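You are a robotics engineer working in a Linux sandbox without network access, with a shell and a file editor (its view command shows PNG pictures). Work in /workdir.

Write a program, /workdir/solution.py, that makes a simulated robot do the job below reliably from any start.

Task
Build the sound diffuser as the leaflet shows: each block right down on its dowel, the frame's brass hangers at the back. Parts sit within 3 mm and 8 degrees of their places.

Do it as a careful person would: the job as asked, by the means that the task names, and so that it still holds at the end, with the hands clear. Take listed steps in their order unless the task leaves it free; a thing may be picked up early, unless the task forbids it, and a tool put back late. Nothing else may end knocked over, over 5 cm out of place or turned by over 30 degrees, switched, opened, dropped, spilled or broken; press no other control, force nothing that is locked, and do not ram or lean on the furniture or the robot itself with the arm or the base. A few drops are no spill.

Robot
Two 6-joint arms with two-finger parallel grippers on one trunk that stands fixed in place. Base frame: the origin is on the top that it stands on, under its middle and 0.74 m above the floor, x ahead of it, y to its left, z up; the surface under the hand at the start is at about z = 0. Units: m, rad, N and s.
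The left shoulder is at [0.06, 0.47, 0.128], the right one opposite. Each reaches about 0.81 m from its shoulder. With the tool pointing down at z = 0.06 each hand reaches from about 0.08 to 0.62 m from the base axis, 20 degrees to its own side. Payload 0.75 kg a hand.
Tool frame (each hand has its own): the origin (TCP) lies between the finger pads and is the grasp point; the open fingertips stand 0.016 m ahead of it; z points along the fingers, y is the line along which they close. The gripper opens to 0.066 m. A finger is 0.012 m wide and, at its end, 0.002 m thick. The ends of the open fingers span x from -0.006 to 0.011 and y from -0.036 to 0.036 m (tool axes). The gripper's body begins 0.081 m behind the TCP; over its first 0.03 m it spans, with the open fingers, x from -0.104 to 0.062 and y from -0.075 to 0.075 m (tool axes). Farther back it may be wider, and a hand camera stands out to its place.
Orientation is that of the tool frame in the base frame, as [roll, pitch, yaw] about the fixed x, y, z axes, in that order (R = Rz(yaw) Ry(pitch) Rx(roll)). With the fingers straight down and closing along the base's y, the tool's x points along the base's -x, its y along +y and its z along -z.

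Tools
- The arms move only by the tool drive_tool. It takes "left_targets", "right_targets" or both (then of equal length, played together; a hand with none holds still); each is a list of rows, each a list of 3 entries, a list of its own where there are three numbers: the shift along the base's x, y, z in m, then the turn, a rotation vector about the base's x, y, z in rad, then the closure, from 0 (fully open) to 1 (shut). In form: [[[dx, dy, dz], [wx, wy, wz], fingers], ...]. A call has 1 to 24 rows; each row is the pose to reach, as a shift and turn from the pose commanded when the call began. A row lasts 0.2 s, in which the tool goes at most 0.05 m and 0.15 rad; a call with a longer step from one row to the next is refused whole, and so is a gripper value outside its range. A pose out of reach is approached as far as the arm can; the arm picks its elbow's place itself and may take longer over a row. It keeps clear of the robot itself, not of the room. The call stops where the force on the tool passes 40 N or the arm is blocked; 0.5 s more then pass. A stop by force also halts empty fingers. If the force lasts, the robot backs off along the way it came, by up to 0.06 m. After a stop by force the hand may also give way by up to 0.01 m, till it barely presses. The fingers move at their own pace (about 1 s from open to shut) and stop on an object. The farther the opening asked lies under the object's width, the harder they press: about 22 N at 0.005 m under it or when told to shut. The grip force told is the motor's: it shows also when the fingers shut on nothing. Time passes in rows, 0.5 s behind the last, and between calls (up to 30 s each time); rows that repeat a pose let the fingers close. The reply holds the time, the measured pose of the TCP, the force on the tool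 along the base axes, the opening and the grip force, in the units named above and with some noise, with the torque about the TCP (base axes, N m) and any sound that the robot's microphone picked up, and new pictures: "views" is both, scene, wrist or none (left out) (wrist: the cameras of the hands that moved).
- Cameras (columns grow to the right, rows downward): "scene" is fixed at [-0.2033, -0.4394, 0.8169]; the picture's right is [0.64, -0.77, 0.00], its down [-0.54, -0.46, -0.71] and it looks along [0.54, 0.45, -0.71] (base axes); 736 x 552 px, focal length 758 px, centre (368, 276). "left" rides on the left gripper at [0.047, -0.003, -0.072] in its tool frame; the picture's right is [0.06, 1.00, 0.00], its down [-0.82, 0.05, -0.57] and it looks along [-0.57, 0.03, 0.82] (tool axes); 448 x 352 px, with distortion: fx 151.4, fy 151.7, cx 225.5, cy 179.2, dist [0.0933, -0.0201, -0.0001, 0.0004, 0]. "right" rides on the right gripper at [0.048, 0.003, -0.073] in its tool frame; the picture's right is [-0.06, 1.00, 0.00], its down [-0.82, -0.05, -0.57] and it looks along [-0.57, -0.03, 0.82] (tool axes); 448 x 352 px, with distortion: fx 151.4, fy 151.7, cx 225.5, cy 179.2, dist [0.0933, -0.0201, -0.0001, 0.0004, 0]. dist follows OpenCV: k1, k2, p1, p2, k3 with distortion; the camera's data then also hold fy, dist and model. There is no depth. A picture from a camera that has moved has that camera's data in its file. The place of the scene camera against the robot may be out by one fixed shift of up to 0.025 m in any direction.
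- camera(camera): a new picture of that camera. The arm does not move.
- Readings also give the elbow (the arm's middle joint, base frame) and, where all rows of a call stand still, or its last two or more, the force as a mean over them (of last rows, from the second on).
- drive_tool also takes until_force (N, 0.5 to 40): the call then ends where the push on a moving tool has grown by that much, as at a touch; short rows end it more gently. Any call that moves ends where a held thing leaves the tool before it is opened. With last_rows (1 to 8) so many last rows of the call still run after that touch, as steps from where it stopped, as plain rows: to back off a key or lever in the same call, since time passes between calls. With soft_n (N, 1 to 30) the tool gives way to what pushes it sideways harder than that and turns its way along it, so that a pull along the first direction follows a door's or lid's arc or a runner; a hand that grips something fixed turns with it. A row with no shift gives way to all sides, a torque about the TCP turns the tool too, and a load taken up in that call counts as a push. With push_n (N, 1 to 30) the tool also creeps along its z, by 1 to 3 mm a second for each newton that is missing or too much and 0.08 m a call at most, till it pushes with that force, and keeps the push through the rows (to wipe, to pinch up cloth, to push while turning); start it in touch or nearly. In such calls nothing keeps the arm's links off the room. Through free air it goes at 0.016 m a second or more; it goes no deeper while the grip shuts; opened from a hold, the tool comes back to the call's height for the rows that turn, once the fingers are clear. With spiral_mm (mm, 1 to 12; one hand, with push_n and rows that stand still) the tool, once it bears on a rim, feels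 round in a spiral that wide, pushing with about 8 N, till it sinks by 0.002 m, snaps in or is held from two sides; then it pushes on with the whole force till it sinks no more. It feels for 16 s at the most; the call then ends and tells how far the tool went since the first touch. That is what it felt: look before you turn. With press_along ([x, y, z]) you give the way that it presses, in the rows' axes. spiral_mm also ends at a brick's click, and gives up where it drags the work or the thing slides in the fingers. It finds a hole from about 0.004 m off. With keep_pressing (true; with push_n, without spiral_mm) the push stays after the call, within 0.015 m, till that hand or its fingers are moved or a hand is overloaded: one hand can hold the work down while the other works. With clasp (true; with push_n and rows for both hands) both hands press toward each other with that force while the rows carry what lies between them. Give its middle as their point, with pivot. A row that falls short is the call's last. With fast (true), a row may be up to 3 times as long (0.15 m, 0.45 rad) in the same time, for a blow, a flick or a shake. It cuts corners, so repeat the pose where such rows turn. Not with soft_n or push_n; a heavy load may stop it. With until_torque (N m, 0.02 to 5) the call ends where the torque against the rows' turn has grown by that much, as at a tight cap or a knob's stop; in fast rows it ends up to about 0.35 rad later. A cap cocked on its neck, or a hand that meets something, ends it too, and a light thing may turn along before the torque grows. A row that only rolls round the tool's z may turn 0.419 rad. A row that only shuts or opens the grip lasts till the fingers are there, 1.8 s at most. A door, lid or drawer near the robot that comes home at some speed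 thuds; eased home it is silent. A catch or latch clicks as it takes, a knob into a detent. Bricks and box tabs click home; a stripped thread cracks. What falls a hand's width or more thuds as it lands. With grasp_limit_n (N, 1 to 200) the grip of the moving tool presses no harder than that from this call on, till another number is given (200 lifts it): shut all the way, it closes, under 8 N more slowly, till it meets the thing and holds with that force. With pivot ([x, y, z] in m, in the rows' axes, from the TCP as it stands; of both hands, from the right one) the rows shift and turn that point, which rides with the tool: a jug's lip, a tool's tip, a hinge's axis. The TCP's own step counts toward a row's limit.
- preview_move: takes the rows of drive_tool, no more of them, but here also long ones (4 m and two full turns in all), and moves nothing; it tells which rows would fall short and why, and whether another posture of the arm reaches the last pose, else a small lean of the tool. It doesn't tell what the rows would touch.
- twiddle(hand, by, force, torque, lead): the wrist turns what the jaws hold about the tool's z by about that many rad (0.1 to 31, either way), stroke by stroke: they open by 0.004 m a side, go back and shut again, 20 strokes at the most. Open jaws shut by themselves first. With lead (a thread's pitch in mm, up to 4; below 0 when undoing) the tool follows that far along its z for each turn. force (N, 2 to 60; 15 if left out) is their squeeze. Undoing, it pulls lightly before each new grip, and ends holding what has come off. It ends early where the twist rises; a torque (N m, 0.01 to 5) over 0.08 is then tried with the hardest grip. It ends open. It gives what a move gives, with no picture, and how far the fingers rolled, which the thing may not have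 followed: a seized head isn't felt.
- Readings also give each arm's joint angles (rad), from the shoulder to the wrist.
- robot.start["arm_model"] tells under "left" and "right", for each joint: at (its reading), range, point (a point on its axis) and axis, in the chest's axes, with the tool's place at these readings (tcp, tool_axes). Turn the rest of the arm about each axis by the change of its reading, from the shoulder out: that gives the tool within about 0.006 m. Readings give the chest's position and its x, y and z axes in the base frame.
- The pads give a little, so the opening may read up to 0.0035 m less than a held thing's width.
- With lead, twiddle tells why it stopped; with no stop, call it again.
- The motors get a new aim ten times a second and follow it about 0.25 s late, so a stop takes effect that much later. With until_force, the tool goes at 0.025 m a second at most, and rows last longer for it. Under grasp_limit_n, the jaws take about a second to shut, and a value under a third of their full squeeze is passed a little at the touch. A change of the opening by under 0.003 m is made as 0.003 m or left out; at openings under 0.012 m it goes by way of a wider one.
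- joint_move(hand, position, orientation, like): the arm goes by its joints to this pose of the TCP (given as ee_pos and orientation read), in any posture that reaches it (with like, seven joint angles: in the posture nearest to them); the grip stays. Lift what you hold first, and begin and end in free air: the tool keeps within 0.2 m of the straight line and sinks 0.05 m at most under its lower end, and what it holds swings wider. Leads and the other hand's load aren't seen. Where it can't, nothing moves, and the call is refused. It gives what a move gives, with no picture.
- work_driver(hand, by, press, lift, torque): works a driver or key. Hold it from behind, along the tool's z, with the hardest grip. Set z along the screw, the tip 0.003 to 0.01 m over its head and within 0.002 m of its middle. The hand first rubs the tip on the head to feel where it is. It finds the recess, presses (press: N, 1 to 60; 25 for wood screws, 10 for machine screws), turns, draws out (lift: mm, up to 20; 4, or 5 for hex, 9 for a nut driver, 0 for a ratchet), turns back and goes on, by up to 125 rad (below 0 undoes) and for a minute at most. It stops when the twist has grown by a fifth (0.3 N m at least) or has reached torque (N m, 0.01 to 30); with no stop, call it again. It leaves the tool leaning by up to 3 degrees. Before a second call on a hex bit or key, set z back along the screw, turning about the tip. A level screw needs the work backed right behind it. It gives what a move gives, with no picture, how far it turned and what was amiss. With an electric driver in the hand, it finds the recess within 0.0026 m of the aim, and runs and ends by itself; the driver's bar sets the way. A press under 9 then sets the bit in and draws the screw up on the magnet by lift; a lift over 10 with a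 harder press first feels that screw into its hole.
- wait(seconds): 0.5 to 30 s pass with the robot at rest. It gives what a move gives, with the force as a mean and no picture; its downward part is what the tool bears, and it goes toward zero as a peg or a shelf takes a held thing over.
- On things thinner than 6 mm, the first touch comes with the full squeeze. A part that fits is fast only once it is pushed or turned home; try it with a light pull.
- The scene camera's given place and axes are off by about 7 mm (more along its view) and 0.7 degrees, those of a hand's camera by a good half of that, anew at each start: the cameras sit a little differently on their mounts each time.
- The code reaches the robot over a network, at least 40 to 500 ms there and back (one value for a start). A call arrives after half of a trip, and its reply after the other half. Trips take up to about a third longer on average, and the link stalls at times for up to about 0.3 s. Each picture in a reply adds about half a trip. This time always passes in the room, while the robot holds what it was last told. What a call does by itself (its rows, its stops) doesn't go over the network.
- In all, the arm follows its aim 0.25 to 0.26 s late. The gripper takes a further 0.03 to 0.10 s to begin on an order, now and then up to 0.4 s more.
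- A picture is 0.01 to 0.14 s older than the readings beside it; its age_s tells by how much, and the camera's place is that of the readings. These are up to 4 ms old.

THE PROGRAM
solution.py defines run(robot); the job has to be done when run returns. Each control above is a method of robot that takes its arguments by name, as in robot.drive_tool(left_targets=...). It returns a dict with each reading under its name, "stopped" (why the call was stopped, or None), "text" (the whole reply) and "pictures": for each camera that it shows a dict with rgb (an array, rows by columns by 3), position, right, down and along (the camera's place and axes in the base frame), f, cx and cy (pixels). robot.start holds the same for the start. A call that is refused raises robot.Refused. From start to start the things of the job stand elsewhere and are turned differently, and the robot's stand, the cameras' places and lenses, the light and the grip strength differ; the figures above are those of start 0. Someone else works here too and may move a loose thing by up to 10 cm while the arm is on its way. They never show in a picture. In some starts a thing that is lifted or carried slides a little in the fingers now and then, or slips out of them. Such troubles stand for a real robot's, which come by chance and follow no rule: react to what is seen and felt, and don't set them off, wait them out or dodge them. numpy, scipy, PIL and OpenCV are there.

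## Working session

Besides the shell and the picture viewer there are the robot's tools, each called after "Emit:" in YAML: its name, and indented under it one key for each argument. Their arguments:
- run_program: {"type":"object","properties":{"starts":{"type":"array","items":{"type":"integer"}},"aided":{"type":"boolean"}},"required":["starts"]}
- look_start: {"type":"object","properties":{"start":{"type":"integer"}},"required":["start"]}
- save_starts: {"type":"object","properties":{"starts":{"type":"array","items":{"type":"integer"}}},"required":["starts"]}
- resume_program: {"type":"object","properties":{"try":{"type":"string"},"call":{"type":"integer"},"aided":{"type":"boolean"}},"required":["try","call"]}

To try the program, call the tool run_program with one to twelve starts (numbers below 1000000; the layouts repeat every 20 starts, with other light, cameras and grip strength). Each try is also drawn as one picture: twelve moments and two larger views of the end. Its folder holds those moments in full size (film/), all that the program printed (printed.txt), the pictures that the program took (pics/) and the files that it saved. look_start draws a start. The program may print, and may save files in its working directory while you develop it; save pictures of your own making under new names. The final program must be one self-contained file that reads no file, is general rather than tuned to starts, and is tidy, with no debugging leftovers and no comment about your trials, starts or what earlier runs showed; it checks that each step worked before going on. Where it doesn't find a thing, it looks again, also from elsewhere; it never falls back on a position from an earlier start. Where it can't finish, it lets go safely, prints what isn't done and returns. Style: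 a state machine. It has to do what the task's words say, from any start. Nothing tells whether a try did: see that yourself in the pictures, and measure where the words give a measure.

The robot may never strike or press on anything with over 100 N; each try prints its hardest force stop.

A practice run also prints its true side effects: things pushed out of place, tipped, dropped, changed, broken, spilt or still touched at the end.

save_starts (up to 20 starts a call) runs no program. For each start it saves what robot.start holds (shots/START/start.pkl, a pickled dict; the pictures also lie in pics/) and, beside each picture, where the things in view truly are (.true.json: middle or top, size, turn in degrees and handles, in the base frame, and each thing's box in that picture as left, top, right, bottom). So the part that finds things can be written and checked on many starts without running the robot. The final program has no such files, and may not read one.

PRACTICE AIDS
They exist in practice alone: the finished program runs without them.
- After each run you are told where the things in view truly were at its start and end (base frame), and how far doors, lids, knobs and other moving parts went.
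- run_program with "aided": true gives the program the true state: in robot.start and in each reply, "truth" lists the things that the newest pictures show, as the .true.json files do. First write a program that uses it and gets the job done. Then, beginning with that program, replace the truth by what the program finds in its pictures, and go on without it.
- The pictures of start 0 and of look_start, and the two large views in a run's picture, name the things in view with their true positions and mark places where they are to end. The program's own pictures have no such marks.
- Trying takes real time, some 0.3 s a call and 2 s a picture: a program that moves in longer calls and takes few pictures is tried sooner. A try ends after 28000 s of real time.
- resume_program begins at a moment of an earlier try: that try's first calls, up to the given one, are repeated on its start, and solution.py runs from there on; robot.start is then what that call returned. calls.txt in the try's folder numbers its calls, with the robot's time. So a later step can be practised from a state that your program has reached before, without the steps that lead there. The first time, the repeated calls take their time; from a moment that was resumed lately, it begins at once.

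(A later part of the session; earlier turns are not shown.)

```bash
cd /workdir && cat src/10_things.py; cat src/70_body.py; nproc; python3 -c "import mujoco" ; python3 -c "import pybullet"; which gcc g++ cc
```

```text
# ---------------------------------------------------------------- the things

def along(start, end, count):
    """Points spread over a line, clear of its ends, and the line's direction at each."""
    start, end = np.asarray(start, float), np.asarray(end, float)
    shares = (np.arange(count)[:, None] + 1) / (count + 1)
    return start + shares * (end - start), np.tile(unit(end - start), (count, 1))


def box(half_x, half_y, bottom, top):
    return np.array([-half_x, -half_y, bottom]), np.array([half_x, half_y, top])


def lattice(*ranges):
    return np.array(list(itertools.product(*(np.linspace(*each) for each in ranges))))


def box_edges(low, high, spacing):
    """Points on the twelve edges of a box, with the edge's direction and its two faces' normals."""
    points, directions, normals = [], [], []
    for axis in range(3):
        others = [other for other in range(3) if other != axis]
        count = max(3, round((high[axis] - low[axis]) / spacing))
        for signs in itertools.product((-1, 1), repeat=2):
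            start, end = np.array(low), np.array(high)
            for other, sign in zip(others, signs):
                start[other] = end[other] = high[other] if sign > 0 else low[other]
            line = along(start, end, count)
            points.append(line[0])
            directions.append(line[1])
            normals.append(np.tile(np.eye(3)[others] * np.array(signs)[:, None], (count, 1, 1)))
    return np.vstack(points), np.vstack(directions), np.vstack(normals)


class Thing:
    """A rigid thing. Its pose is kept in the axes of its parent: the base (None), the frame or an arm."""

    def __init__(self):
        self.local = None       # None while its place is not known
        self.parent = None
        self.slot = None        # its six numbers in the filter
        self.match = None       # the share of its edges found in the last picture; None if out of view

    @property
    def pose(self):
        return self.local if self.parent is None else self.parent.pose @ self.local

    @property
    def place(self):
        return self.pose[:3, 3]

    @property
    def parts(self):
        """The thing with all that sits in it."""
        return [self]

    def steps(self, sizes):
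        """Three shifts and three turns of these sizes in the parent's axes. A held thing turns about the pads."""
        steps = np.diag(sizes)
        if isinstance(self.parent, Arm):
            steps[3:, :3] = np.cross(steps[3:, 3:], self.local[:3, 3] - PAD)
        return steps


class Fixture(Thing):
    """Something that only stands in the way."""
    colour = ANY

    def __init__(self, local, *boxes):
        super().__init__()
        self.local, self.boxes = local, boxes


class Block(Thing):
    """A block. Its origin is the mouth of its hole, and z runs up its length."""

    def __init__(self, kind):
        super().__init__()
        self.kind = self.colour = kind
        self.length = LENGTHS[kind]
        self.boxes = [box(HALF - BEVEL, HALF - BEVEL, BEVEL, self.length - BEVEL)]
        self.edges = box_edges(*self.boxes[0], 0.004)[:2]

    @property
    def middle(self):
        return carry(self.pose, UP * self.length / 2)

    def flipped(self, at):
        """The pose in which the block fills the same place with its ends swapped."""
        return at @ pose(turn((np.pi, 0, 0)), UP * self.length)

    def marks(self):
        """Few points for a coarse search: on the edges, and on the faces with their normals and colours."""
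        low, high = self.boxes[0]
        points, normals = [], []
        for axis, sign in itertools.product(range(3), (-1, 1)):
            for shares in itertools.product((0.2, 0.8), repeat=2):
                points.append(low + (high - low) * np.insert(shares, axis, (sign + 1) / 2))
                normals.append(np.eye(3)[axis] * sign)
        return box_edges(low, high, 0.016), (np.array(points), np.array(normals), np.full(len(points), self.kind))


CELLS = list(itertools.product(range(3), range(6)))


def cell_place(cell):
    """The foot of a cell's dowel in the frame's axes."""
    return np.array([(cell[1] - 2.5) * PITCH, (1 - cell[0]) * PITCH, FLOOR_Z])


def rectangle(half, z, spacing):
    corners = [(half[0] * x, half[1] * y, z) for x, y in ((-1, -1), (1, -1), (1, 1), (-1, 1), (-1, -1))]
    lines = [along(a, b, round(length(np.subtract(b, a)) / spacing)) for a, b in zip(corners, corners[1:])]
    return np.vstack([line[0] for line in lines]), np.vstack([line[1] for line in lines])


class Frame(Thing):
    """The frame. Its origin lies on the table under the middle of the dowels."""
    colour = GREY

    def __init__(self):
        super().__init__()
        self.seated = {}
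        (a, b), (c, d) = FRAME_OUTER, FRAME_INNER
        self.boxes = [(np.array(low), np.array(high)) for low, high in (
            ((-a, -b, 0), (a, b, FLOOR_Z)), ((-a, -b, 0), (a, -d, RIM_Z)), ((-a, d, 0), (a, b, RIM_Z)),
            ((-a, -b, 0), (-c, b, RIM_Z)), ((c, -b, 0), (a, b, RIM_Z)))]
        rings = [rectangle(half, z, 0.006) for half, z in (
            (FRAME_OUTER, RIM_Z), (FRAME_INNER, RIM_Z), (FRAME_INNER, FLOOR_Z))]
        self.edges = np.vstack([ring[0] for ring in rings]), np.vstack([ring[1] for ring in rings])
        angles = np.arange(32) * np.pi / 16
        circle = np.c_[np.cos(angles), np.sin(angles), 0 * angles]
        self.dowel = np.vstack([circle * DOWEL_RADIUS, circle * DOWEL_RADIUS + UP * (DOWEL - 0.0017),
                                circle * (DOWEL_RADIUS - 0.0007) + UP * DOWEL])

    @property
    def parts(self):
        return [self, *self.seated.values()]

    def marks(self):
        """Like a block's marks, and with the tops of the blocks that the frame holds."""
        rings = [rectangle(FRAME_OUTER, RIM_Z, 0.015), rectangle(FRAME_INNER, RIM_Z, 0.02)]
        points = list(rectangle((FRAME_OUTER + FRAME_INNER) / 2, RIM_Z, 0.04)[0])
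        colours = [GREY] * len(points)
        for cell in CELLS:
            foot, block = cell_place(cell), self.seated.get(cell)
            if block:
                ring = rectangle((HALF, HALF), block.length, 0.02)
                rings.append((ring[0] + foot, ring[1]))
                points += list(ring[0] * (0.6, 0.6, 1) + foot)
                colours += [block.kind] * len(ring[0])
            else:
                points += [foot + UP * (DOWEL - 0.002)] * 3 + [foot + (0.014, 0.014, 0)]
                colours += [WOOD] * 3 + [GREY]
        lines = np.vstack([ring[0] for ring in rings]), np.vstack([ring[1] for ring in rings])
        return ((*lines, np.tile(UP, (len(lines[0]), 2, 1))),
                (np.array(points), np.tile(UP, (len(points), 1)), np.array(colours)))


def cast(things, origin, targets):
    """Casts rays through the targets. Gives for each ray the share of the way to its first hit, the
    number of the thing that it hits (or -1) and a label of the face."""
    nearest = np.full(len(targets), np.inf)
    owners = np.full(len(targets), -1)
    faces = np.zeros(len(targets), int)
    rays = targets - origin
    directions = unit(rays)
    for number, thing in enumerate(things):
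        back = inverse(thing.pose)
        start = carry(back, origin)
        for low, high in thing.boxes:
            middle = ((low + high) / 2 - start) @ back[:3, :3]
            near = np.flatnonzero((directions @ middle) ** 2 > middle @ middle - length(high - low) ** 2 / 4)
            local = rays[near] @ back[:3, :3].T + 1e-12
            first, second = (low - start) / local, (high - start) / local
            entries = np.minimum(first, second)
            entry, axis = entries.max(1), entries.argmax(1)
            hit = (entry > 0) & (entry < np.maximum(first, second).min(1)) & (entry < nearest[near])
            near, entry, axis = near[hit], entry[hit], axis[hit]
            plane = np.where(start[axis] < low[axis], low[axis], high[axis])
            nearest[near], owners[near] = entry, number
            faces[near] = (number + 1) * 100000 + axis * 10000 + np.round(plane * 1e4).astype(int)
    return nearest, owners, faces


def distance(points, at, boxes):
    """The least distance of the points from boxes that are given in the axes of a pose; below 0 inside."""
    low, high = np.transpose(boxes, (1, 0, 2))
    beyond = abs(carry(inverse(at), points)[:, None] - (low + high) / 2) - (high - low) / 2
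    return (length(np.maximum(beyond, 0)) + np.minimum(beyond.max(-1), 0)).min()


# ---------------------------------------------------------------- driving

class Setback(Exception):
    """A step did not work out."""


class Body:
    """The robot as the job uses it. One arm works at a time; it moves by true poses and keeps the model up to date."""

    def __init__(self, robot):
        self.robot = robot
        self.arms = [Arm(name, robot.start) for name in ("left", "right")]
        self.model = Model(self.arms)
        self.ground = Ground()
        self.picture = None
        self.stopped = None

    @property
    def load(self):
        """The block in the working hand, or None."""
        return next((block for block in self.model.blocks if block.parent is self.arm), None)

    def nearest_arms(self, thing):
        return sorted(self.arms, key=lambda arm: length(arm.shoulder - thing.place))

    def take_in(self, reply):
        arm = self.arm
        self.model.read(reply)
        self.stopped = reply.get("stopped")
        if "out of reach" in reply.get("text", ""):
            self.stopped = "out of reach"
            arm.mark_dead_end()
        data = reply.get("pictures", {}).get(arm.name)
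        if data:
            first = arm.table is None
            if first:
                arm.table = table_colour(data["rgb"])
            self.picture = Picture(data, arm.table)
            if first:
                earlier = Picture(self.robot.start["pictures"][arm.name], arm.table)
                find_fingers(self.model, arm, [self.picture, earlier])
            self.model.aim(arm, self.picture)

    def send(self, commands, look=False):
        """Drives through commanded poses. Gives whether it got to their end without a stop."""
        arm = self.arm
        rows = [arm.command]
        for command in commands:
            step = gap(command, rows[-1])
            parts = int(max(length(step[:3]) / 0.048, length(step[3:]) / 0.145)) + 1
            rows += [nudged(rows[-1], step * (k + 1) / parts) for k in range(parts)]
        for first in range(1, len(rows), 24):
            steps = [gap(row, arm.command) for row in rows[first:first + 24]]
            targets = [[step[:3].tolist(), step[3:].tolist(), arm.closure] for step in steps]
            views = {"views": "wrist"} if look and first + 24 >= len(rows) else {}
            self.take_in(self.robot.drive_tool(**{arm.name + "_targets": targets}, **views))
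            arm.command = nudged(arm.command, steps[-1])
            if self.stopped:
                for each in self.arms:
                    each.halted()
                return False
        return True

    def follow(self, paths, speed=0.04, look=False, free=True):
        """Drives along paths of postures. A free move is one that should touch nothing."""
        arm = self.arm
        arm.way = arm.joints, paths[-1][-1] if paths else arm.joints
        commands = [command for path in paths for command in arm.commands(path, speed)] or [arm.command]
        if not self.send(commands + commands[-1:], look):
            raise Setback("the %s arm was stopped: %s" % (arm.name, self.stopped))
        if self.load and abs(arm.opening - 2 * HALF) > 0.008:
            raise Setback("the block has left the fingers")
        if free and paths:
            arm.learn_trail()
            if arm.miss() > 0.03:
                raise Setback("the %s arm has not arrived" % arm.name)

    def move(self, goal, speed=0.03, **options):
        """Moves the tool straight to the goal."""
        path = self.arm.line(goal, self.arm.joints)
        if path is None:
            raise Setback("the %s arm does not reach that far" % self.arm.name)
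        self.follow([path], speed, **options)

    def travel(self, goal, look=False):
        """Moves the tool to the goal over all obstacles."""
        arm, block = self.arm, self.load
        points = hand_points(max(arm.opening, FULL_OPENING * (1 - arm.closure)))
        if block:
            points = np.vstack([points, block_points(block, block.local)])
        paths = Room(self.model).route(arm, goal, points)
        if paths is None:
            raise Setback("the %s arm finds no way" % arm.name)
        self.follow(paths, look=look)

    def set_opening(self, opening):
        self.arm.closure = 1 - opening / FULL_OPENING
        self.send([self.arm.command_for(self.arm.joints)] * 2)

    def lower_to_touch(self, depth):
        """Lowers the tool by that much at most, till it meets something."""
        arm = self.arm
        rows = [[[0.0, 0.0, -way], [0.0, 0.0, 0.0], arm.closure] for way in np.linspace(0, depth, 13)[1:].tolist()]
        self.take_in(self.robot.drive_tool(**{arm.name + "_targets": rows}, until_force=8))
        arm.halted()

    def park(self, arm):
        """Takes an arm out of the other one's way, unless it is there."""
        self.arm = arm
        if arm.pose[1, 3] * arm.side < 0.36 or arm.pose[2, 3] < 0.18:
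            self.travel(pose(pointing(0, 0), (0.27, 0.42 * arm.side, 0.25)))

    def use(self, arm):
        self.park(self.arms[arm is self.arms[0]])
        self.arm = arm

    def keep_over_table(self):
        """Keeps the working arm from going out past the end of the table, where a wall may be."""
        arm = self.arm
        end = max(self.ground.extent(arm.side), arm.bound + 0.08)
        arm.bound = end - 0.08
        self.model.fixtures.append(Fixture(upright(0.2, (end + 0.04) * arm.side, 0, 0), box(0.5, 0.05, 0, 0.6)))

    def free_at(self, goal, room):
        """Whether the open hand can be at a pose with reach and room to spare."""
        if self.arm.stretch(goal) > REACH - 0.012 or room.clearance(hand_points(FULL_OPENING), [goal]) < 0.018:
            return False
        return self.arm.posture(goal) is not None and not self.arm.shuns(goal)

    def view(self, x, y, z, yaw=0.0, lean=0.0):
        """A pose above the table, or the nearest one at which the hand is free."""
        room, shifts = Room(self.model), lattice((-0.21, 0.21, 29), (-0.21, 0.21, 29), (0, 0.09, 4))
        for shift in shifts[length(shifts).argsort()]:
            goal = pose(pointing(yaw, lean), shift + (x, y, z))
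            if self.free_at(goal, room):
                return goal
        raise Setback("the %s arm gets no view of a place" % self.arm.name)

    def lookout(self, *where):
        """Takes in a picture from above the table."""
        self.travel(self.view(*where), look=True)
        self.watch()
        self.ground.watch(self.picture)

    def gaze(self, target, normal, distances, leans=(0, 20, 35)):
        """Takes in a picture of a point from as nearly along a normal as may be. Gives whether it could."""
        arm, room, views = self.arm, Room(self.model), []
        for yaw, lean, way in itertools.product(np.arange(-6, 6) * 30 * DEG, leans, distances):
            axes = pointing(yaw, lean * DEG)
            goal = pose(axes, target - axes @ (arm.mount[:3, 3] + UP * way))
            eye = target - axes[:, 2] * way
            hidden = cast(self.model.things, eye, target + lattice(*[(-0.012, 0.012, 2)] * 3))[0] < 1 - 0.03 / way
            views.append((axes[:, 2] @ normal + 3 * way + 0.05 * abs(yaw) + hidden.mean(), goal))
        for _, goal in sorted(views, key=lambda view: view[0])[:60]:
            if self.free_at(goal, room):
                self.travel(goal, look=True)
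                self.watch()
                return True
        return False

    def watch(self):
        return self.model.watch(self.arm, self.picture)

    def match(self, thing, *leeways, enough=SURE):
        """The share of a thing's edges that the last picture shows. While that is not enough, the thing is
        looked for within one leeway after another."""
        for leeway in leeways:
            if (thing.match or 0) < enough and find_near(self.model, self.arm, self.picture, thing, leeway):
                self.watch()
        return thing.match or 0

    def sees(self, thing, *leeways, enough=SURE):
        """Takes in the last picture. Gives whether it shows a thing within the leeways of where it should be."""
        self.watch()
        return self.match(thing, *leeways, enough=enough) >= SURE
2Traceback (most recent call last):
  File "<string>", line 1, in <module>
    import pybullet
ModuleNotFoundError: No module named 'pybullet'
which: no gcc in (/usr/local/sbin:/usr/local/bin:/usr/sbin:/usr/bin:/sbin:/bin)
which: no g++ in (/usr/local/sbin:/usr/local/bin:/usr/sbin:/usr/bin:/sbin:/bin)
which: no cc in (/usr/local/sbin:/usr/local/bin:/usr/sbin:/usr/bin:/sbin:/bin)
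```

```bash
cd /workdir && cat src/40_filter.py; python3 brief.py 042_start70116
```

```text
# ---------------------------------------------------------------- the filter

SLACK = spread(0.0011, 0.2 * DEG)
SURE = 0.62                     # a thing is where it is thought to be if that share of its edges shows


def agreement(found):
    """The share of all these edges' points that the picture shows. Very few points count for less."""
    counts = np.array([len(edges.rows) for edges in found])
    return counts @ [edges.match() for edges in found] / max(counts.sum(), 20)


class Model:
    """All that is known of the arms and the things, with one covariance of its errors."""

    def __init__(self, arms):
        self.arms = arms
        self.frame = Frame()
        self.blocks = [Block(kind) for row in LEAFLET for kind in row]
        self.fixtures = [Fixture(pose(), box(0.05, 0.05, 0, 0.12), box(0.03, 0.03, 0, 0.3))] + [
            Fixture(upright(*arm.shoulder[:2], 0, 0), box(0.1, 0.1, 0, 0.02), box(0.055, 0.055, 0, 0.17))
            for arm in arms]
        self.covariance = np.zeros((0, 0))
        for thing in [self.frame] + self.blocks:
            thing.slot = self.new_slot(np.zeros(6))
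        for arm in arms:
            view = arm.mount[:3, 2]
            arm.slots = self.new_slot([0.025] * 6 + [0.02] * 3), self.new_slot(SLACK), self.new_slot(
                spread(0.003, 0.4 * DEG))
            shift = arm.slots[2][:3]
            self.covariance[np.ix_(shift, shift)] += np.outer(view, view) * 0.007 ** 2

    @property
    def things(self):
        """The things whose place is known."""
        return [thing for thing in [self.frame] + self.blocks if thing.local is not None]

    @property
    def lost(self):
        return [block for block in self.blocks if block.local is None]

    @property
    def loose(self):
        """The blocks that are known to be neither in the frame nor in a hand."""
        return [block for block in self.blocks if block.local is not None and block.parent is None]

    def new_slot(self, deviations):
        count = len(self.covariance)
        self.covariance = np.pad(self.covariance, (0, len(deviations)))
        slot = np.arange(count, len(self.covariance))
        self.covariance[slot, slot] = np.square(deviations)
        return slot

    def put(self, thing, parent, local, deviations):
        """Enters a thing at a pose in its parent's axes, and forgets what was known of it."""
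        self.covariance[thing.slot] = 0
        self.covariance[:, thing.slot] = 0
        self.covariance[thing.slot, thing.slot] = np.square(deviations)
        thing.parent, thing.local = parent, local

    def seat(self, block, cell, at):
        """Enters a block as sitting in a cell of the frame, at a pose in base axes."""
        self.put(block, self.frame, inverse(self.frame.pose) @ at, spread(0.001, 1 * DEG))
        self.frame.seated[cell] = block

    def lose(self, block):
        self.put(block, None, None, np.zeros(6))
        self.frame.seated = {cell: other for cell, other in self.frame.seated.items() if other is not block}

    def loosen(self, thing, deviations):
        steps = thing.steps(deviations)
        self.covariance[np.ix_(thing.slot, thing.slot)] += steps.T @ steps

    def read(self, reply):
        """Takes the arms' new readings. The slack fades with the way that an arm has gone."""
        for arm in self.arms:
            before = arm.pose
            arm.read(reply)
            way = gap(arm.pose, before)
            kept = np.exp(-length(way[:3]) / 0.25 - length(way[3:]) / 2.0)
            slot = arm.slots[1]
            arm.slack = arm.slack * kept
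            self.covariance[slot] *= kept
            self.covariance[:, slot] *= kept
            self.covariance[slot, slot] += (1 - kept ** 2) * SLACK ** 2
            arm.refresh()

    def motion(self, item):
        """Maps a change of the filter's numbers to the step of an arm's tool or of a thing."""
        matrix = np.zeros((6, len(self.covariance)))
        if isinstance(item, Arm):
            about = twist_map(np.eye(3), item.pose[:3, 3])
            matrix[:, item.slots[0]] = about @ item.true_chain(item.joints)[1] @ item.loads(item.joints)
            matrix[:, item.slots[1]] = about
        elif item.parent is None:
            matrix[:, item.slot] = twist_map(np.eye(3), item.place)
        else:
            matrix = self.motion(item.parent)
            matrix[:, item.slot] = twist_map(item.parent.pose[:3, :3], item.place)
        return matrix

    def saved(self):
        return ([(arm.errors, arm.slack, arm.mount) for arm in self.arms],
                [(thing.parent, thing.local) for thing in [self.frame] + self.blocks], self.covariance.copy())

    def restore(self, saved, change=None):
        """Sets all estimates to saved ones, plus a change of the filter's numbers."""
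        if change is None:
            change = np.zeros(len(self.covariance))
        for arm, (errors, slack, mount) in zip(self.arms, saved[0]):
            arm.errors, arm.slack = errors + change[arm.slots[0]], slack + change[arm.slots[1]]
            arm.mount = nudged(mount, change[arm.slots[2]])
            arm.refresh()
        for thing, (parent, local) in zip([self.frame] + self.blocks, saved[1]):
            thing.parent, thing.local = parent, None if local is None else nudged(local, change[thing.slot])
        self.covariance = saved[2].copy()

    def aim(self, arm, picture):
        """Gives the picture its camera's pose and marks what the hand hides."""
        picture.camera = arm.camera
        picture.covered[:] = 0
        picture.covered[-45:] = 1
        for outline in finger_outlines(arm.opening, np.vstack([FINGER[0] + (0, 0.05, 0), FINGER])):
            picture.cover(carry(arm.pose, outline))

    def seeing(self, arm):
        """Like motion, for the arm's camera."""
        matrix = self.motion(arm)
        matrix[:, arm.slots[2]] = twist_map(arm.pose[:3, :3], arm.camera[:3, 3])
        return matrix

    def sight(self, arm, thing, seen):
        """Takes in that a search has seen a thing at a pose, as the camera's present place would have it."""
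        corners = np.array(list(itertools.product(*zip(*thing.boxes[0]))))
        rays = unit(carry(inverse(arm.camera) @ seen, corners))
        saved, change = self.saved(), np.zeros(len(self.covariance))
        for _ in range(4):
            points = carry(thing.pose, corners)
            offsets = points - arm.camera[:3, 3]
            rows = np.vstack([(np.eye(3) - np.outer(unit(offset), unit(offset))) / length(offset)
                              @ np.c_[np.eye(3), np.cross(np.eye(3), point).T]
                              for offset, point in zip(offsets, points)]) @ (self.motion(thing) - self.seeing(arm))
            gains = [np.linalg.solve(rows @ self.covariance @ rows.T + noise ** 2 * np.eye(len(rows)),
                                     rows @ self.covariance).T for noise in (0.004, 0.025)]
            change = gains[0] @ ((rays @ arm.camera[:3, :3].T - unit(offsets)).ravel() + rows @ change)
            self.restore(saved, change)
        self.covariance = self.covariance - gains[1] @ rows @ self.covariance

    def edges(self, arm, picture, subjects):
        """The edges that the picture should show of the subjects: things, or the arm for its fingers."""
        self.aim(arm, picture)
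        things, found, seeing = self.things, [], self.seeing(arm)
        for subject in subjects:
            if subject is arm:
                parts = finger_edges(arm, picture)
            else:
                parts = plain_edges(subject, things, picture, subject.parent is arm)
            if subject is self.frame:
                more = dowel_edges(subject, things, picture)
                parts = [np.concatenate(pair, axis) for pair, axis in zip(zip(parts, more), (0, 0, 0, 1))]
            if len(parts[0]) >= 8:
                edges = Edges(subject, picture, *parts)
                edges.motion = self.motion(subject) - seeing
                rows = edges.rows @ edges.motion
                edges.doubt = np.sqrt(((rows @ self.covariance) * rows).sum(1))
                found.append(edges)
        return found

    def measured(self, arm, picture, subjects):
        """The subjects' edges with the steps that the picture shows right at them."""
        found = self.edges(arm, picture, subjects)
        for edges in found:
            edges.measure(picture, 2)
        return found

    def support(self, arm, picture, thing):
        """How much the picture speaks for a thing's pose: edge points that show count for it, others against."""
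        return sum(len(edges.rows) * (edges.match() - 0.4) for edges in self.measured(arm, picture, thing.parts))

    def fit(self, arm, picture, subjects, widest=6.0):
        """Moves the estimates till the subjects' edges lie on the picture's. The search across the edges
        narrows from their uncertainty to under a pixel. Gives the edges and the new covariance."""
        saved, count = self.saved(), len(self.covariance)
        change, gain = np.zeros(count), np.eye(count)
        for narrowing in ((1.3, 1.0, 0.75), (0.55, 0.4, 0.3), (0.2, 0.1, 0.0)):
            found, drawn = self.edges(arm, picture, subjects), change
            for edges in found:
                edges.doubt = np.minimum(edges.doubt, widest)
                edges.measure(picture, 2.5 + 2.5 * narrowing[0] * edges.doubt.max())
            for share in narrowing:
                information, pull = np.zeros((count, count)), np.zeros(count)
                for edges in found:
                    expected = edges.rows @ (edges.motion @ (change - drawn))
                    width = np.hypot(0.6, share * edges.doubt)
                    offsets, sure = edges.nearest(expected, width)
                    weighted = edges.rows.T * (sure / (0.8 * width) ** 2)
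                    own = weighted @ edges.rows
                    about = twist_map(np.eye(3), edges.middle)
                    damping = np.linalg.inv(np.eye(6) + own @ about * spread(0.00012, 0.08 * DEG) ** 2 @ about.T)
                    information += edges.motion.T @ damping @ own @ edges.motion
                    pull += edges.motion.T @ damping @ weighted @ (offsets - expected)
                gain = np.linalg.inv(np.eye(count) + self.covariance @ information)
                change = gain @ self.covariance @ (information @ change + pull)
            self.restore(saved, change)
        covariance = gain @ self.covariance
        return self.measured(arm, picture, subjects), (covariance + covariance.T) / 2

    def confirm(self, arm, picture, thing, widest):
        """Fits one thing alone, with all that sits in it. Gives the share of its edges that the picture shows."""
        found, self.covariance = self.fit(arm, picture, [arm] if thing is arm else thing.parts, widest)
        return agreement(found)

    def watch(self, arm, picture):
        """Takes in a picture. Things that it does not show where they should be are left as they were."""
        subjects = [thing for thing in self.things if thing.parent in (None, self.frame, arm)]
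        if arm.opening > 0.045 and not any(thing.parent is arm for thing in subjects):
            subjects.append(arm)
        tries, saved = [], self.saved()
        for looseness in (0, 3):
            self.restore(saved)
            self.covariance[arm.slots[1], arm.slots[1]] += (looseness * SLACK) ** 2
            before = self.saved()
            found, covariance = self.fit(arm, picture, subjects)
            share = agreement([edges for edges in found if arm not in (edges.thing, edges.thing.parent)])
            tries.append((share - 0.03 * looseness, before, self.saved(), found, covariance))
            if share > 0.7:
                break
        _, before, after, found, covariance = max(tries, key=lambda each: each[0])
        self.restore(after)
        framed = [edges for edges in found if self.frame in (edges.thing, edges.thing.parent)]
        amiss = [edges for edges in found if edges.match() < 0.45 or edges in framed and agreement(framed) < 0.55]
        if amiss:
            self.restore(before)
            found, covariance = self.fit(arm, picture, [edges.thing for edges in found if edges not in amiss])
        self.covariance = covariance
        for thing in self.things:
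            thing.match = None
        for edges in found + amiss:
            if edges.thing is not arm and len(edges.rows) >= 12:
                edges.thing.match = edges.match()
        self.frame.match = agreement(framed) if sum(len(edges.rows) for edges in framed) >= 40 else None
        return found + amiss
runs/042_start70116
  c69 t172 L S [195 252 3] -> (2, 2) l15 d195 !!press frame is not where it was !!press frame is not where it was !!press frame is not where it was stow n 27 F 12.2 m 71
  c141 t337 L M [264 393 3] -> (1, 3) l15 d160 !!bring left arm was stopped: stopped in row 7 (left hand):  ex M [259 404 32] FOUND [259 404 31] axis [-0.01 -0.01 1 ] n 10 F 5.9 m 87
  c152 t367 L M [259 404 3] -> (1, 3) l15 d160 !!grasp left arm was stopped: stopped in row 4 (left hand):  ex M [257 401 32] FOUND [257 402 32] axis [-0 -0.01 1 ] n 9 F 5.2 m 85
  c252 t579 L L [336 255 3] -> (0, 2) l0 d270 !!bring left arm was stopped: stopped in row 5 (left hand):  ex L [314 240 44] ex L [313 238 46] FOUND [314 240 43] axis [0.01 0.02 1 ] n 11 F 4.4 m 56
  seats 18 worst [1.1, 1.4, 0.6, 1.3, 0.8, 0.8] Fmax 19.6 min* [24, 56, 61] == finish call 365 t 819 real 1174 cpu 123
```

```bash
cd /workdir && awk '/== choose call 69 /,/== choose call 10[0-9] /' runs/042_start70116/log.txt | cut -c1-200 | head -120
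```

```text
== choose call 69 t 172 real 279 cpu 31
   plan left short [195. 252.   3.] -> (2, 2) lean 15 tip 19.5
== approach call 69 t 172 real 279 cpu 31
   70 t177 l at [196 251  89] err [-0.7 -0.6 0.7|-0.2 -0.0 -0.1] F [0.8 0.4 0.2] op 56.4
   70 WATCH cam [-0.3 -0.4 0.2|-0.2 0.1 -0.1] fr [ 0.5 -0.8] 83 F75 m91 l98 S93 x98 m95 *s96 l97 g84 
      hole short [None, np.False_] False
== grasp call 70 t 177 real 286 cpu 32
   71 t178 l at [195 251  66] err [-0.8 -1.2 0.6|-0.2 0.0 0.1] F [-0.4 -0.2  2.9] op 56.4
   71 WATCH cam [-0.2 -0.0 0.4|-0.0 0.1 -0.0] fr [ 0.1 -0.1] 73 F69 x96 m92 l98 S78 x98 m96 *s92 l98 g91 
   72 t180 l at [197 254  33] err [0.6 0.8 -0.8|0.2 -0.1 0.2] F [ 0.6 -0.2  1.2] op 56.4
   72 WATCH cam [-0.8 -0.4 -0.7|0.0 -0.1 -0.0] fr [ 0.1 -0. ] 0 m96 l100 x99 *s99 l99 g95 
   74 t184 l at [196 254 107] err [-0.3 0.0 -0.5|0.0 -0.1 -0.0] F [ 1.3 -0.7 -3.4] op 37.3
   74 WATCH cam [0.6 0.2 0.4|-0.0 0.0 0.0] fr [-0.1  0.1] 88 F81 l97 S95 x99 m96 *s91 l100 m94 S88 held [0.6 0.0 -0.2|-0.1 0.4 -0.4]
   truth [0.24, 0.148, 0.03] yaw -175.0 tilt 0 est-true [-43.2 106.   63.6] frame [0.261, 0.051, 0.016] -85.0
== bring call 74 t 184 real 297 cpu 32
   75 t186 l at [210  66  82] err [2.8 0.3 -1.0|-0.0 -0.0 0.3] F [-0.8  4.9 -0.8] op 37.3
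   75 WATCH cam [-0.4 -0.5 0.3|-0.1 0.1 -0.0] fr [ 0.2 -0.8] 70 F60 m87 S87 *s82 S71 S92 held [0.2 0.0 -0.0|0.1 0.3 0.2]
== insert call 75 t 186 real 301 cpu 33
   76 t188 l at [207  65  65] err [-0.0 -0.0 0.8|-0.4 -0.1 0.0] F [-0.2 -0.1  1. ] op 37.3
   76 WATCH cam [-0.4 -0.3 0.4|-0.0 -0.1 0.0] fr [-0.  -0.4] 65 F59 m100 S55 *s80 S77 S69 S90 held [0.1 -0.1 -0.2|0.2 0.0 0.0]
      misfit [-0.3 -0.2 22.5|-0.6 -0.1 -0.0] aim [[0. 0.]]
   77 t191 l at [207  65  51] err [-0.3 0.6 -1.2|0.4 -0.1 0.0] F [-0.8  0.4  2. ] op 37.3 C
      misfit [-0.2 0.9 8.2|0.4 -0.1 0.0] aim []
== press call 77 t 191 real 308 cpu 33
   78 t192 l at [208  65  43] err [0.6 -0.0 4.4|0.2 -0.3 -0.1] F [-2.1  4.7 10.8] op 37.3 C
   78 WATCH cam [-0.1 -0.2 -0.2|0.1 -0.0 0.0] fr [0.1 0.3] 57 F54 *s71 S66 S74 held [0.3 -0.0 -0.3|0.1 0.8 0.1]
   SETBACK press the frame is not where it was
== recover call 78 t 192 real 312 cpu 34
   79 t195 l at [207  65 168] err [-1.4 0.0 -1.7|0.4 0.1 -0.3] F [ 0.6 -1.2 -2.9] op 37.3 C
   80 t197 l at [256  69 248] err [-0.9 0.3 -1.6|0.2 0.3 -0.1] F [-3.6  5.5 -3.4] op 37.3
   80 WATCH cam [1.5 0.9 -0.1|0.0 0.0 0.1] fr [1.6 1. ] 72 F66 x65 m88 l95 S62 x75 m100 *s92 l98 x98 m87 S98 l77 m84 x74 l97 S88 held [-0.0 0.1 0.3|-0.1 0.2 -0.1]
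== bring call 80 t 197 real 322 cpu 35
   81 t201 l at [208  64  82] err [1.2 -0.9 -1.0|0.2 -0.1 -0.2] F [ 1.3 -6.3 -1.5] op 37.3
   81 WATCH cam [-0.8 -1.1 0.7|-0.1 0.1 -0.0] fr [ 0.5 -0.5] 74 F62 m92 S90 *s81 S89 S88 held [-0.1 -0.0 0.1|0.1 -0.2 -0.0]
== insert call 81 t 201 real 328 cpu 36
   82 t203 l at [207  65  65] err [-0.3 -0.0 0.9|-0.0 -0.0 -0.0] F [-0.5 -0.5  1.5] op 37.3
   82 WATCH cam [-0.1 -0.2 -0.3|-0.0 -0.0 0.0] fr [ 0.1 -0.3] 64 F60 m100 *s79 S70 S64 S95 S40 held [0.1 -0.1 -0.2|0.1 0.1 0.0]
      misfit [-0.6 0.1 21.7|-0.1 0.1 -0.1] aim [[0. 0.]]
   83 t206 l at [207  65  52] err [-0.3 0.7 -0.2|0.0 0.0 0.2] F [0.3 0.2 1.4] op 37.3 C
      misfit [-0.3 0.7 9.3|0.0 0.0 0.2] aim []
== press call 83 t 206 real 335 cpu 36
   84 t207 l at [208  65  43] err [0.7 0.0 4.0|-0.1 -0.2 0.1] F [-1.8  3.3 12.2] op 37.3 C
   84 WATCH cam [-0.1 -0.2 0.1|0.0 -0.1 0.0] fr [0.3 0.2] 58 F55 *s73 S63 S72 held [0.3 0.0 -0.3|0.0 0.8 -0.1]
   SETBACK press the frame is not where it was
== recover call 84 t 207 real 340 cpu 37
   85 t210 l at [207  65 170] err [-0.9 0.2 0.3|0.1 -0.2 0.2] F [ 0.6 -0.4 -3. ] op 37.3 C
   86 t212 l at [256  69 250] err [-1.4 -0.6 0.5|0.1 -0.1 0.4] F [-2.9  5.2 -3.3] op 37.3
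   87 t215 l at [187  49 251] err [-1.0 0.3 0.7|0.2 -0.2 0.1] F [ 2.  -5.7  1.2] op 37.3
   88 t219 l at [319  64 250] err [1.5 0.4 -0.4|-0.1 0.1 0.1] F [-3.7  6.5 -4. ] op 37.3
   88 WATCH cam [0.6 0.7 -0.4|-0.1 0.0 -0.0] fr [0.5 0.2] 78 F65 m88 l92 S89 x90 *s94 l94 x97 S97 l95 m88 S98 l85 S91 held [-0.1 0.1 0.3|-0.3 -0.0 -0.2]
== bring call 88 t 219 real 364 cpu 41
   89 t223 l at [207  64  83] err [-0.5 -1.0 -0.7|0.2 -0.1 0.0] F [ 1.3 -6.  -1.3] op 37.3
   89 WATCH cam [-0.4 -0.5 0.7|-0.1 0.1 -0.0] fr [-0.1 -0.5] 73 F62 m91 S86 *s84 S89 S90 held [0.0 0.0 0.1|0.0 -0.1 0.1]
== insert call 89 t 223 real 372 cpu 41
   90 t225 l at [207  64  65] err [-0.2 -0.5 0.5|0.3 -0.1 -0.0] F [-0.3 -0.3  2.1] op 37.3
   90 WATCH cam [-0.3 -0.5 -0.1|-0.0 -0.0 0.0] fr [ 0.3 -0.2] 69 F59 m98 S79 *s80 S80 S91 S93 held [0.1 -0.1 -0.2|0.1 0.0 -0.1]
      misfit [-0.7 -0.6 21.5|0.2 -0.1 -0.1] aim [[0. 0.]]
   91 t227 l at [208  65  53] err [0.2 0.3 0.2|0.2 -0.1 -0.1] F [-0.3  0.   1.8] op 37.3 C
      misfit [0.3 0.4 9.6|0.2 -0.1 -0.1] aim []
== press call 91 t 227 real 378 cpu 42
   92 t229 l at [208  64  43] err [0.6 -0.3 4.1|0.0 -0.3 -0.1] F [-1.6  1.9 11.7] op 37.3 C
   92 WATCH cam [0.0 -0.2 -0.0|0.1 0.1 0.0] fr [0.1 0. ] 58 F53 *s78 S72 S72 held [0.3 -0.0 -0.2|0.1 0.9 0.1]
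   SETBACK press the frame is not where it was
== recover call 92 t 229 real 382 cpu 43
   93 t232 l at [208  65 169] err [-0.5 0.0 -1.1|0.2 0.1 -0.1] F [ 0.4 -0.9 -2.8] op 37.3 C
== stow call 93 t 232 real 387 cpu 43
== bring call 93 t 232 real 387 cpu 43
   94 t239 l at [ 91 120  54] err [0.9 0.6 0.9|-0.3 0.1 -0.3] F [-0.2  0.   2.1] op 37.3
   94 WATCH cam [-0.4 -0.6 -0.4|-0.1 0.1 -0.4] fr [-0.8 -0.1] 0 F67 *s90 held [-0.3 0.0 0.4|-0.1 0.0 0.3]
== set_down call 94 t 239 real 400 cpu 45
   95 t241 l at [ 90 120  36] err [0.3 0.6 0.2|-0.1 0.1 0.4] F [-0.4 -0.1  1.7] op 37.3
   95 WATCH cam [0.1 0.1 0.0|-0.1 -0.0 0.0] fr [ 0.2 -0. ] 0 *s87 m100 F58 held [0.1 0.0 -0.1|-0.1 0.1 0.1]
      misfit [0.5 0.6 8.4|-0.2 -0.0 0.4] aim [[0. 0.]]
   96 t243 l at [ 90 120  27] err [0.6 0.4 2.0|-0.1 -0.2 -0.0] F [-0.6  2.9  7.5] op 37.3 C
== release call 96 t 243 real 406 cpu 45
   98 t246 l at [ 91 121  72] err [0.0 -0.5 1.1|0.0 -0.1 -0.0] F [-0.1 -0.3 -2.8] op 45.5
   98 WATCH cam [0.3 0.1 0.7|-0.0 0.4 0.0] fr [-0.1  0.1] 77 F77 *s84 m96 m77 g96 
      misfit [0.1 0.3 -0.8|0.0 0.5 -0.1] aim []
   truth [0.24, 0.148, 0.03] yaw -175.0 tilt 0 est-true [-148.6  -25.6  -15.8] frame [0.261, 0.052, 0.016] -85.0
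== choose call 98 t 246 real 410 cpu 45
   plan left short [ 90. 120.  -1.] -> (2, 2) lean 15 tip 19.5
== approach call 98 t 246 real 410 cpu 45
   99 t251 l at [ 91 121  85] err [0.1 1.4 0.8|-0.2 -0.1 0.0] F [ 0.5 -0.1  2.4] op 52.5
   99 WATCH cam [0.5 0.1 0.5|-0.1 0.2 -0.0] fr [ 0.1 -0.1] 75 F73 S82 *s89 m83 x97 m84 g93 
      hole short [None, np.False_] False
== grasp call 99 t 251 real 415 cpu 46
   100 t252 l at [ 91 119  62] err [-0.2 -0.0 0.0|-0.3 -0.1 -0.1] F [ 0.1 -0.4  1.7] op 52.5
   100 WATCH cam [0.0 0.3 0.1|0.0 0.1 -0.1] fr [0.  0.1] 71 F71 *s83 m88 m83 g96 
   101 t254 l at [ 91 120  30] err [0.0 0.2 0.1|0.2 -0.0 -0.1] F [ 1.2 -0.2  0.8] op 52.5
   101 WATCH cam [-0.2 -0.0 0.2|0.0 0.1 -0.0] fr [0.1 0.1] 0 F62 *s91 m78 m83 S100 g97 
   103 t257 l at [ 91 120  60] err [0.3 -0.3 -0.1|0.1 -0.1 -0.0] F [ 0.1 -0.8 -4.3] op 37.3
   103 WATCH cam [0.1 0.1 0.2|-0.1 0.1 -0.1] fr [-0. -0.] 0 F73 m100 *s24 held [0.0 0.0 0.0|0.0 0.0 0.0]
   103 WATCH cam [0.0 0.1 0.1|-0.0 0.0 -0.0] fr [ 0. -0.] 0 F73 *s88 m94 held [-0.0 -0.0 0.0|0.0 0.0 -0.0]
   truth [0.24, 0.148, 0.03] yaw -175.0 tilt 0 est-true [-148.6  -25.     1.6] frame [0.261, 0.052, 0.016] -85.0
== bring call 103 t 257 real 426 cpu 47
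   104 t261 l at [204  64  97] err [-2.3 -0.6 -0.6|0.3 0.2 0.0] F [-2.3  3.4 -0.7] op 37.0
   104 WATCH cam [0.7 -0.3 -0.6|0.1 0.1 -0.0] fr [ 0.2 -0.3] 83 F75 *s89 x98 S78 l72 m95 x64 S89 l97 m82 S95 held [0.6 0.3 4.3|-0.5 -1.3 0.1]
== insert call 104 t 261 real 433 cpu 48
   105 t263 l at [205  64  83] err [-1.4 -0.1 -0.5|0.0 -0.0 -0.1] F [ 0.  -0.7  1.9] op 37.0
   105 WATCH cam [-0.1 -0.2 -0.1|0.0 0.0 -0.1] fr [0.2 0. ] 78 F70 *s84 x98 S71 l73 m100 x52 S91 l92 m94 S93 held [-0.1 0.1 0.3|-0.1 -0.2 -0.0]
      misfit [-1.6 -0.4 20.2|-0.2 -0.2 -0.1] aim [[0. 0.]]
   106 t265 l at [207  63  83] err [-0.6 -0.6 -0.6|0.1 -0.0 -0.1] F [-2.   3.9 -1.7] op 37.0
      misfit [-0.6 -0.5 20.4|0.1 -0.0 -0.1] aim [[0. 0.]]
   107 t267 l at [208  63  72] err [0.5 -1.0 -0.0|-0.0 0.2 -0.2] F [0.  0.  2.1] op 37.0 C
      misfit [0.3 -1.0 9.5|-0.0 0.2 -0.2] aim []
== press call 107 t 267 real 440 cpu 48
   108 t268 l at [208  63  63] err [0.8 -0.8 3.7|-0.2 0.1 0.1] F [-1.7  4.2 11.7] op 37.0 C
   108 WATCH cam [0.2 -0.3 -0.1|-0.0 0.1 -0.1] fr [ 0.2 -0.2] 77 F68 *s60 x97 S81 l71 m100 x57 S93 l96 m99 S91 held [0.2 -0.1 -0.3|0.1 0.4 -0.1]
      misfit [0.3 -0.8 -0.1|0.2 0.3 0.1] aim []
   truth [0.289, 0.035, 0.03] yaw 5.0 tilt 0 est-true [-81.   31.3  -0.2] frame [0.261, 0.052, 0.016] -85.0
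   HOME l 0 (2, 2) tool-axes [-0.8  0.3  0.3] [0.3 -0.8 -0.1|0.2 0.3 0.1]
== release call 108 t 268 real 445 cpu 48
   110 t272 l at [206  64 107] err [-0.2 -0.2 1.2|-0.1 0.2 0.3] F [ 0.7  0.2 -2.7] op 44.9
   110 WATCH cam [0.3 0.7 0.0|0.0 0.1 0.1] fr [-0.3  0.6] 80 F77 *S66 x99 S74 l74 m98 x77 S88 l90 m94 S95 
      misfit [-0.1 -0.7 -0.1|-0.3 0.7 0.1] aim []
   truth [0.289, 0.035, 0.03] yaw 5.0 tilt 0 est-true [-81.4  31.6  -0.2] frame [0.261, 0.052, 0.016] -85.0
   SEATED (2, 2) [-0.1 -0.7 -0.1|-0.3 0.7 0.1]
== choose call 110 t 272 real 449 cpu 49
   plan left medium [190. 390.   3.] -> (2, 0) lean 0 tip 27.0
== approach call 110 t 272 real 450 cpu 49
```

```bash
cd /workdir && python3 - <<'E'
import cv2,numpy as np
fs=['076','078','080','108']
ims=[cv2.imread('runs/042_start70116/o_%s.jpg'%f) for f in fs]
cv2.imwrite('v/m.png',np.vstack([np.hstack(ims[i:i+2]) for i in (0,2)]))
E
cat src/20_picture.py
```

```text
# ---------------------------------------------------------------- pictures

def within(value, low, high, softness):
    """1 between the bounds, falling softly to 0 outside them."""
    return np.clip(1 - np.maximum(low - value, value - high) / softness, 0, 1)


def table_colour(rgb):
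    """The colour of the bare table in a picture that shows much of it."""
    pixels = cv2.blur(rgb.astype(np.float32), (3, 3)).reshape(-1, 3) + 4
    red, blue = np.log(pixels[:, 0] / pixels[:, 1]), np.log(pixels[:, 2] / pixels[:, 1])
    bright = (pixels[:, 1] > np.percentile(pixels[:, 1], 60)) & (red > -0.1) & (red < 0.4) & (blue > -0.75)
    return np.median(pixels[bright & (blue < np.percentile(blue[bright], 70))], axis=0)


class Picture:
    """A hand camera's picture with its lens, its edge strengths and a map of each colour."""

    def __init__(self, data, table):
        raw = data["rgb"].astype(np.float32)
        self.rgb = cv2.GaussianBlur(raw, (0, 0), 0.6)
        self.size = np.array(raw.shape[1::-1])
        self.focal = np.array([data["f"], data.get("fy", data["f"])])
        self.centre = np.array([data["cx"], data["cy"]])
        self.lens = np.array(data.get("dist", np.zeros(5)))
        smooth = cv2.GaussianBlur(raw, (0, 0), 1.0) + 4
        relative = np.log(smooth / table)
        red, blue = relative[..., 0] - relative[..., 1], relative[..., 2] - relative[..., 1]
        value = np.exp(relative[..., 1])
        shade = np.maximum(0, 0.65 - value)     # bare wood is warmer in the shade
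        self.colours = np.dstack([
            within(red, -0.07, 0.09 + 0.45 * shade, 0.06) * within(blue, -0.32, 0.02, 0.07)
            * within(value, 0.2, 9, 0.1),
            within(red, 0.26, 2, 0.1) * within(blue, -2, -0.2, 0.14),
            within(red, -3, -0.4, 0.15),
            within(red, 0.08, 0.5, 0.08) * within(blue, -0.2, 0.2, 0.12) * within(value, 0, 0.6, 0.15),
            within(red, -0.25, 0.02, 0.06) * within(blue, 0.1, 0.5, 0.07),
            np.ones_like(red)]).astype(np.float32)
        self.scale = (np.sqrt(cv2.GaussianBlur(raw.mean(2), (0, 0), 2.5) + 10) * 1.2).astype(np.float32)
        self.light = np.minimum(value, 1)
        self.table = within(red, -0.07, 0.09, 0.06) * within(blue, -0.3, 0.04, 0.07) * within(value, 0.35, 9, 0.1)
        self.brass = within(red, -0.02, 0.3, 0.08) * within(blue, -3, -0.45, 0.15)
        self.paper = within(red, -0.25, 0.0, 0.06) * within(blue, 0.1, 0.5, 0.07) * within(value, 0.6, 9, 0.1)
        self.edge_maps = {}
        self.covered = np.zeros(raw.shape[:2], np.uint8)
        self.camera = np.eye(4)

    def project(self, points):
        """The pixels of points in base axes, and whether they lie in the picture."""
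        local = (points - self.camera[:3, 3]) @ self.camera[:3, :3]
        depth = np.maximum(local[..., 2], 1e-4)
        x, y = local[..., 0] / depth, local[..., 1] / depth
        square = np.minimum(x * x + y * y, 3.2)
        k1, k2, p1, p2, k3 = self.lens
        radial = 1 + square * (k1 + square * (k2 + square * k3))
        pixels = np.stack([x * radial + 2 * p1 * x * y + p2 * (square + 2 * x * x),
                           y * radial + p1 * (square + 2 * y * y) + 2 * p2 * x * y], -1) * self.focal + self.centre
        return pixels, (square < 3.2) & (pixels > 3).all(-1) & (pixels < self.size - 4).all(-1)

    def at(self, image, pixels, *channel):
        """The values of a map at the nearest pixels."""
        index = (np.clip(pixels, 0, self.size - 1) + 0.5).astype(int)
        return image[(index[..., 1], index[..., 0], *channel)]

    def across(self, points, directions):
        """For points on edges: pixel, whether it is in view, and the edge's normal in the picture."""
        pixels, inside = self.project(points)
        tangents = unit(self.project(points + directions * 1e-4)[0] - pixels)
        return pixels, inside, np.stack([-tangents[..., 1], tangents[..., 0]], -1)

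    def peaks(self, pixels, normals, reach):
        """Looks across edges. Gives for each the offsets (px) and the strengths (0 to 1) of the steps."""
        offsets = np.arange(-np.ceil(reach) - 2, np.ceil(reach) + 2.1, 0.5)
        line = pixels[:, None] + offsets[:, None] * normals[:, None]
        sideways = (normals[:, ::-1] * (1, -1))[:, None]
        profile = sum(cv2.remap(self.rgb, (line + k * sideways).astype(np.float32), None, cv2.INTER_LINEAR,
                                borderMode=cv2.BORDER_REPLICATE) for k in (-1, 0, 1)) / 3
        step = length(profile[:, 4:] + profile[:, 3:-1] - profile[:, 1:-3] - profile[:, :-4]) / 2
        before, here, after = step[:, :-2], step[:, 1:-1], step[:, 2:]
        fine = np.clip(0.25 * (before - after) / (before - 2 * here + after - 1e-6), -0.3, 0.3)
        contrast = here / self.at(self.scale, line[:, 3:-3])
        strength = np.where((here > before) & (here >= after), contrast ** 3 / (contrast ** 3 + 0.8), 0)
        return offsets[3:-3] + fine, strength

    def strength(self, pixels, normals, blur):
        """How much of an edge with the given normal there is near each pixel (0 to 1)."""
        if blur not in self.edge_maps:
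            dx, dy = (cv2.Sobel(self.rgb, -1, *order) / self.scale[..., None] / 4 for order in ((1, 0), (0, 1)))
            xx, yy, xy = (dx * dx).sum(2), (dy * dy).sum(2), (dx * dy).sum(2)
            tensor = np.dstack([xx - yy, 2 * xy]) / (xx + yy + 1)[..., None]
            self.edge_maps[blur] = cv2.GaussianBlur(tensor, (0, 0), blur) * blur
        tensor, x, y = self.at(self.edge_maps[blur], pixels), normals[..., 0], normals[..., 1]
        return np.clip(1.6 * (tensor[..., 0] * (x * x - y * y) + tensor[..., 1] * 2 * x * y), 0, 1)

    def spots(self):
        """The pixels of small spots that are lighter and warmer than what lies round them."""
        warmth = np.log(self.rgb + 4) @ np.array([2, 0, -1], np.float32)
        peak = cv2.GaussianBlur(warmth, (0, 0), 1.5) - cv2.medianBlur(cv2.GaussianBlur(warmth, (0, 0), 4.0), 5)
        return np.argwhere((peak == cv2.dilate(peak, np.ones((9, 9)))) & (peak > 0.05))[:, ::-1]

    def cover(self, outline):
        """Marks what lies behind an outline of points in base axes as hidden."""
        points = np.vstack([np.linspace(a, b, 12) for a, b in zip(outline, outline[1:])])
        pixels, inside = self.project(points)
        pixels = pixels[inside]
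        side = 0 if pixels[0, 0] < self.centre[0] else self.size[0]
        bottom = self.size[1]
        polygon = np.vstack([(side, pixels[0, 1]), pixels, (pixels[-1, 0], bottom), (side, bottom)])
        cv2.fillPoly(self.covered, [polygon.round().astype(np.int32)], 1)
        cv2.polylines(self.covered, [polygon.round().astype(np.int32)], True, 1, 9)


class Edges:
    """Points on the visible edges of one thing, and the steps in the picture near each."""

    def __init__(self, thing, picture, points, pixels, normals, sides):
        self.thing, self.pixels, self.normals, self.sides = thing, pixels, normals, sides
        slopes = np.stack([((picture.project(points + axis * 1e-5)[0] - pixels) * normals).sum(1) * 1e5
                           for axis in np.eye(3)], -1)
        self.rows = np.c_[slopes, np.cross(points, slopes)]
        self.middle = points.mean(0)
        self.offsets = self.strengths = self.motion = self.doubt = None

    def measure(self, picture, reach):
        self.offsets, self.strengths = picture.peaks(self.pixels, self.normals, reach)
        for sign, colours in zip((-1, 1), self.sides):
            beside = self.pixels[:, None] + (self.offsets + 2.2 * sign)[..., None] * self.normals[:, None]
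            self.strengths = self.strengths * (0.3 + 0.7 * picture.at(picture.colours, beside, colours[:, None]))

    def nearest(self, expected, width):
        """The mean offset of the steps near the expected offsets, and how sure each is (0 to 1)."""
        weights = self.strengths * np.exp(-0.5 * ((self.offsets - expected[:, None]) / width[:, None]) ** 2)
        total = weights.sum(1)
        return (weights * self.offsets).sum(1) / (total + 1e-9), total / (total + 0.15)

    def match(self):
        """The share of the points that lie on a step of the right colours."""
        return np.minimum(1, 2.5 * (self.strengths * (abs(self.offsets) < 1.0)).max(1)).mean()


def plain_edges(thing, things, picture, held):
    """The points on a thing's edges that the picture should show, clear of all other edges."""
    eye = picture.camera[:3, 3]
    points, directions = carry(thing.pose, thing.edges[0]), thing.edges[1] @ thing.pose[:3, :3].T
    pixels, keep, normals = picture.across(points, directions)
    keep &= length(np.cross(unit(points - eye), directions)) > 0.12
    if not held:
        keep &= picture.at(picture.covered, pixels) == 0
    points, directions, pixels, normals = points[keep], directions[keep], pixels[keep], normals[keep]
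    sideways = unit(np.cross(points - eye, directions)) * 1e-4
    sideways /= ((picture.project(points + sideways)[0] - pixels) * normals).sum(1)[:, None]
    targets = points + np.array([-2.6, -0.05, 0.05, 2.6])[:, None, None] * sideways
    shares, owners, faces = (part.reshape(4, -1) for part in cast(things, eye, targets.reshape(-1, 3)))
    keep = ((faces[0] == faces[1]) & (faces[2] == faces[3]) & (faces[1] != faces[2])
            & (abs(shares[1:3].min(0) - 1) < 0.01) & (owners[1:3] == things.index(thing)).any(0))
    colours = np.array([other.colour for other in things] + [ANY])
    return points[keep], pixels[keep], normals[keep], colours[owners[1:3, keep]]


def dowel_edges(frame, things, picture):
    """The points on the outlines of the free dowels that the picture should show."""
    feet = np.array([cell_place(cell) for cell in CELLS])
    points = carry(frame.pose, feet[:, None] + frame.dowel)
    pixels, inside = picture.project(points)
    lean = pixels[:, -32:].mean(1) - pixels[:, :32].mean(1)
    angles = np.arctan2(lean[:, 1], lean[:, 0])[:, None] + np.arange(8) * np.pi / 4
    normals = np.stack([np.cos(angles), np.sin(angles)], -1)
    index = np.arange(len(feet))[:, None], np.einsum("dkc,dvc->dkv", normals, pixels).argmax(2)
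    points, pixels, normals = points[index].reshape(-1, 3), pixels[index].reshape(-1, 2), normals.reshape(-1, 2)
    keep = inside[index].ravel() & (picture.at(picture.covered, pixels) == 0)
    keep &= cast(things, picture.camera[:3, 3], points)[0] > 0.995
    return points[keep], pixels[keep], normals[keep], np.tile([[WOOD], [ANY]], keep.sum())


def finger_outlines(opening, points=FINGER):
    """The outlines of both fingers in tool axes."""
    return [(points + (0, opening / 2, 0)) * (1, sign, 1) for sign in (-1, 1)]


def finger_lines(arm):
    """Points on the outlines of an arm's fingers, and the outline's direction at each, in base axes."""
    lines = [along(outline[k], outline[k + 1], count) for outline in finger_outlines(arm.opening)
             for k, count in enumerate((16, 3, 20))]
    points, directions = (np.vstack(part) for part in zip(*lines))
    return carry(arm.pose, points), directions @ arm.pose[:3, :3].T


def finger_edges(arm, picture):
    points, directions = finger_lines(arm)
    pixels, keep, normals = picture.across(points, directions)
    return points[keep], pixels[keep], normals[keep], np.full((2, keep.sum()), ANY)
```

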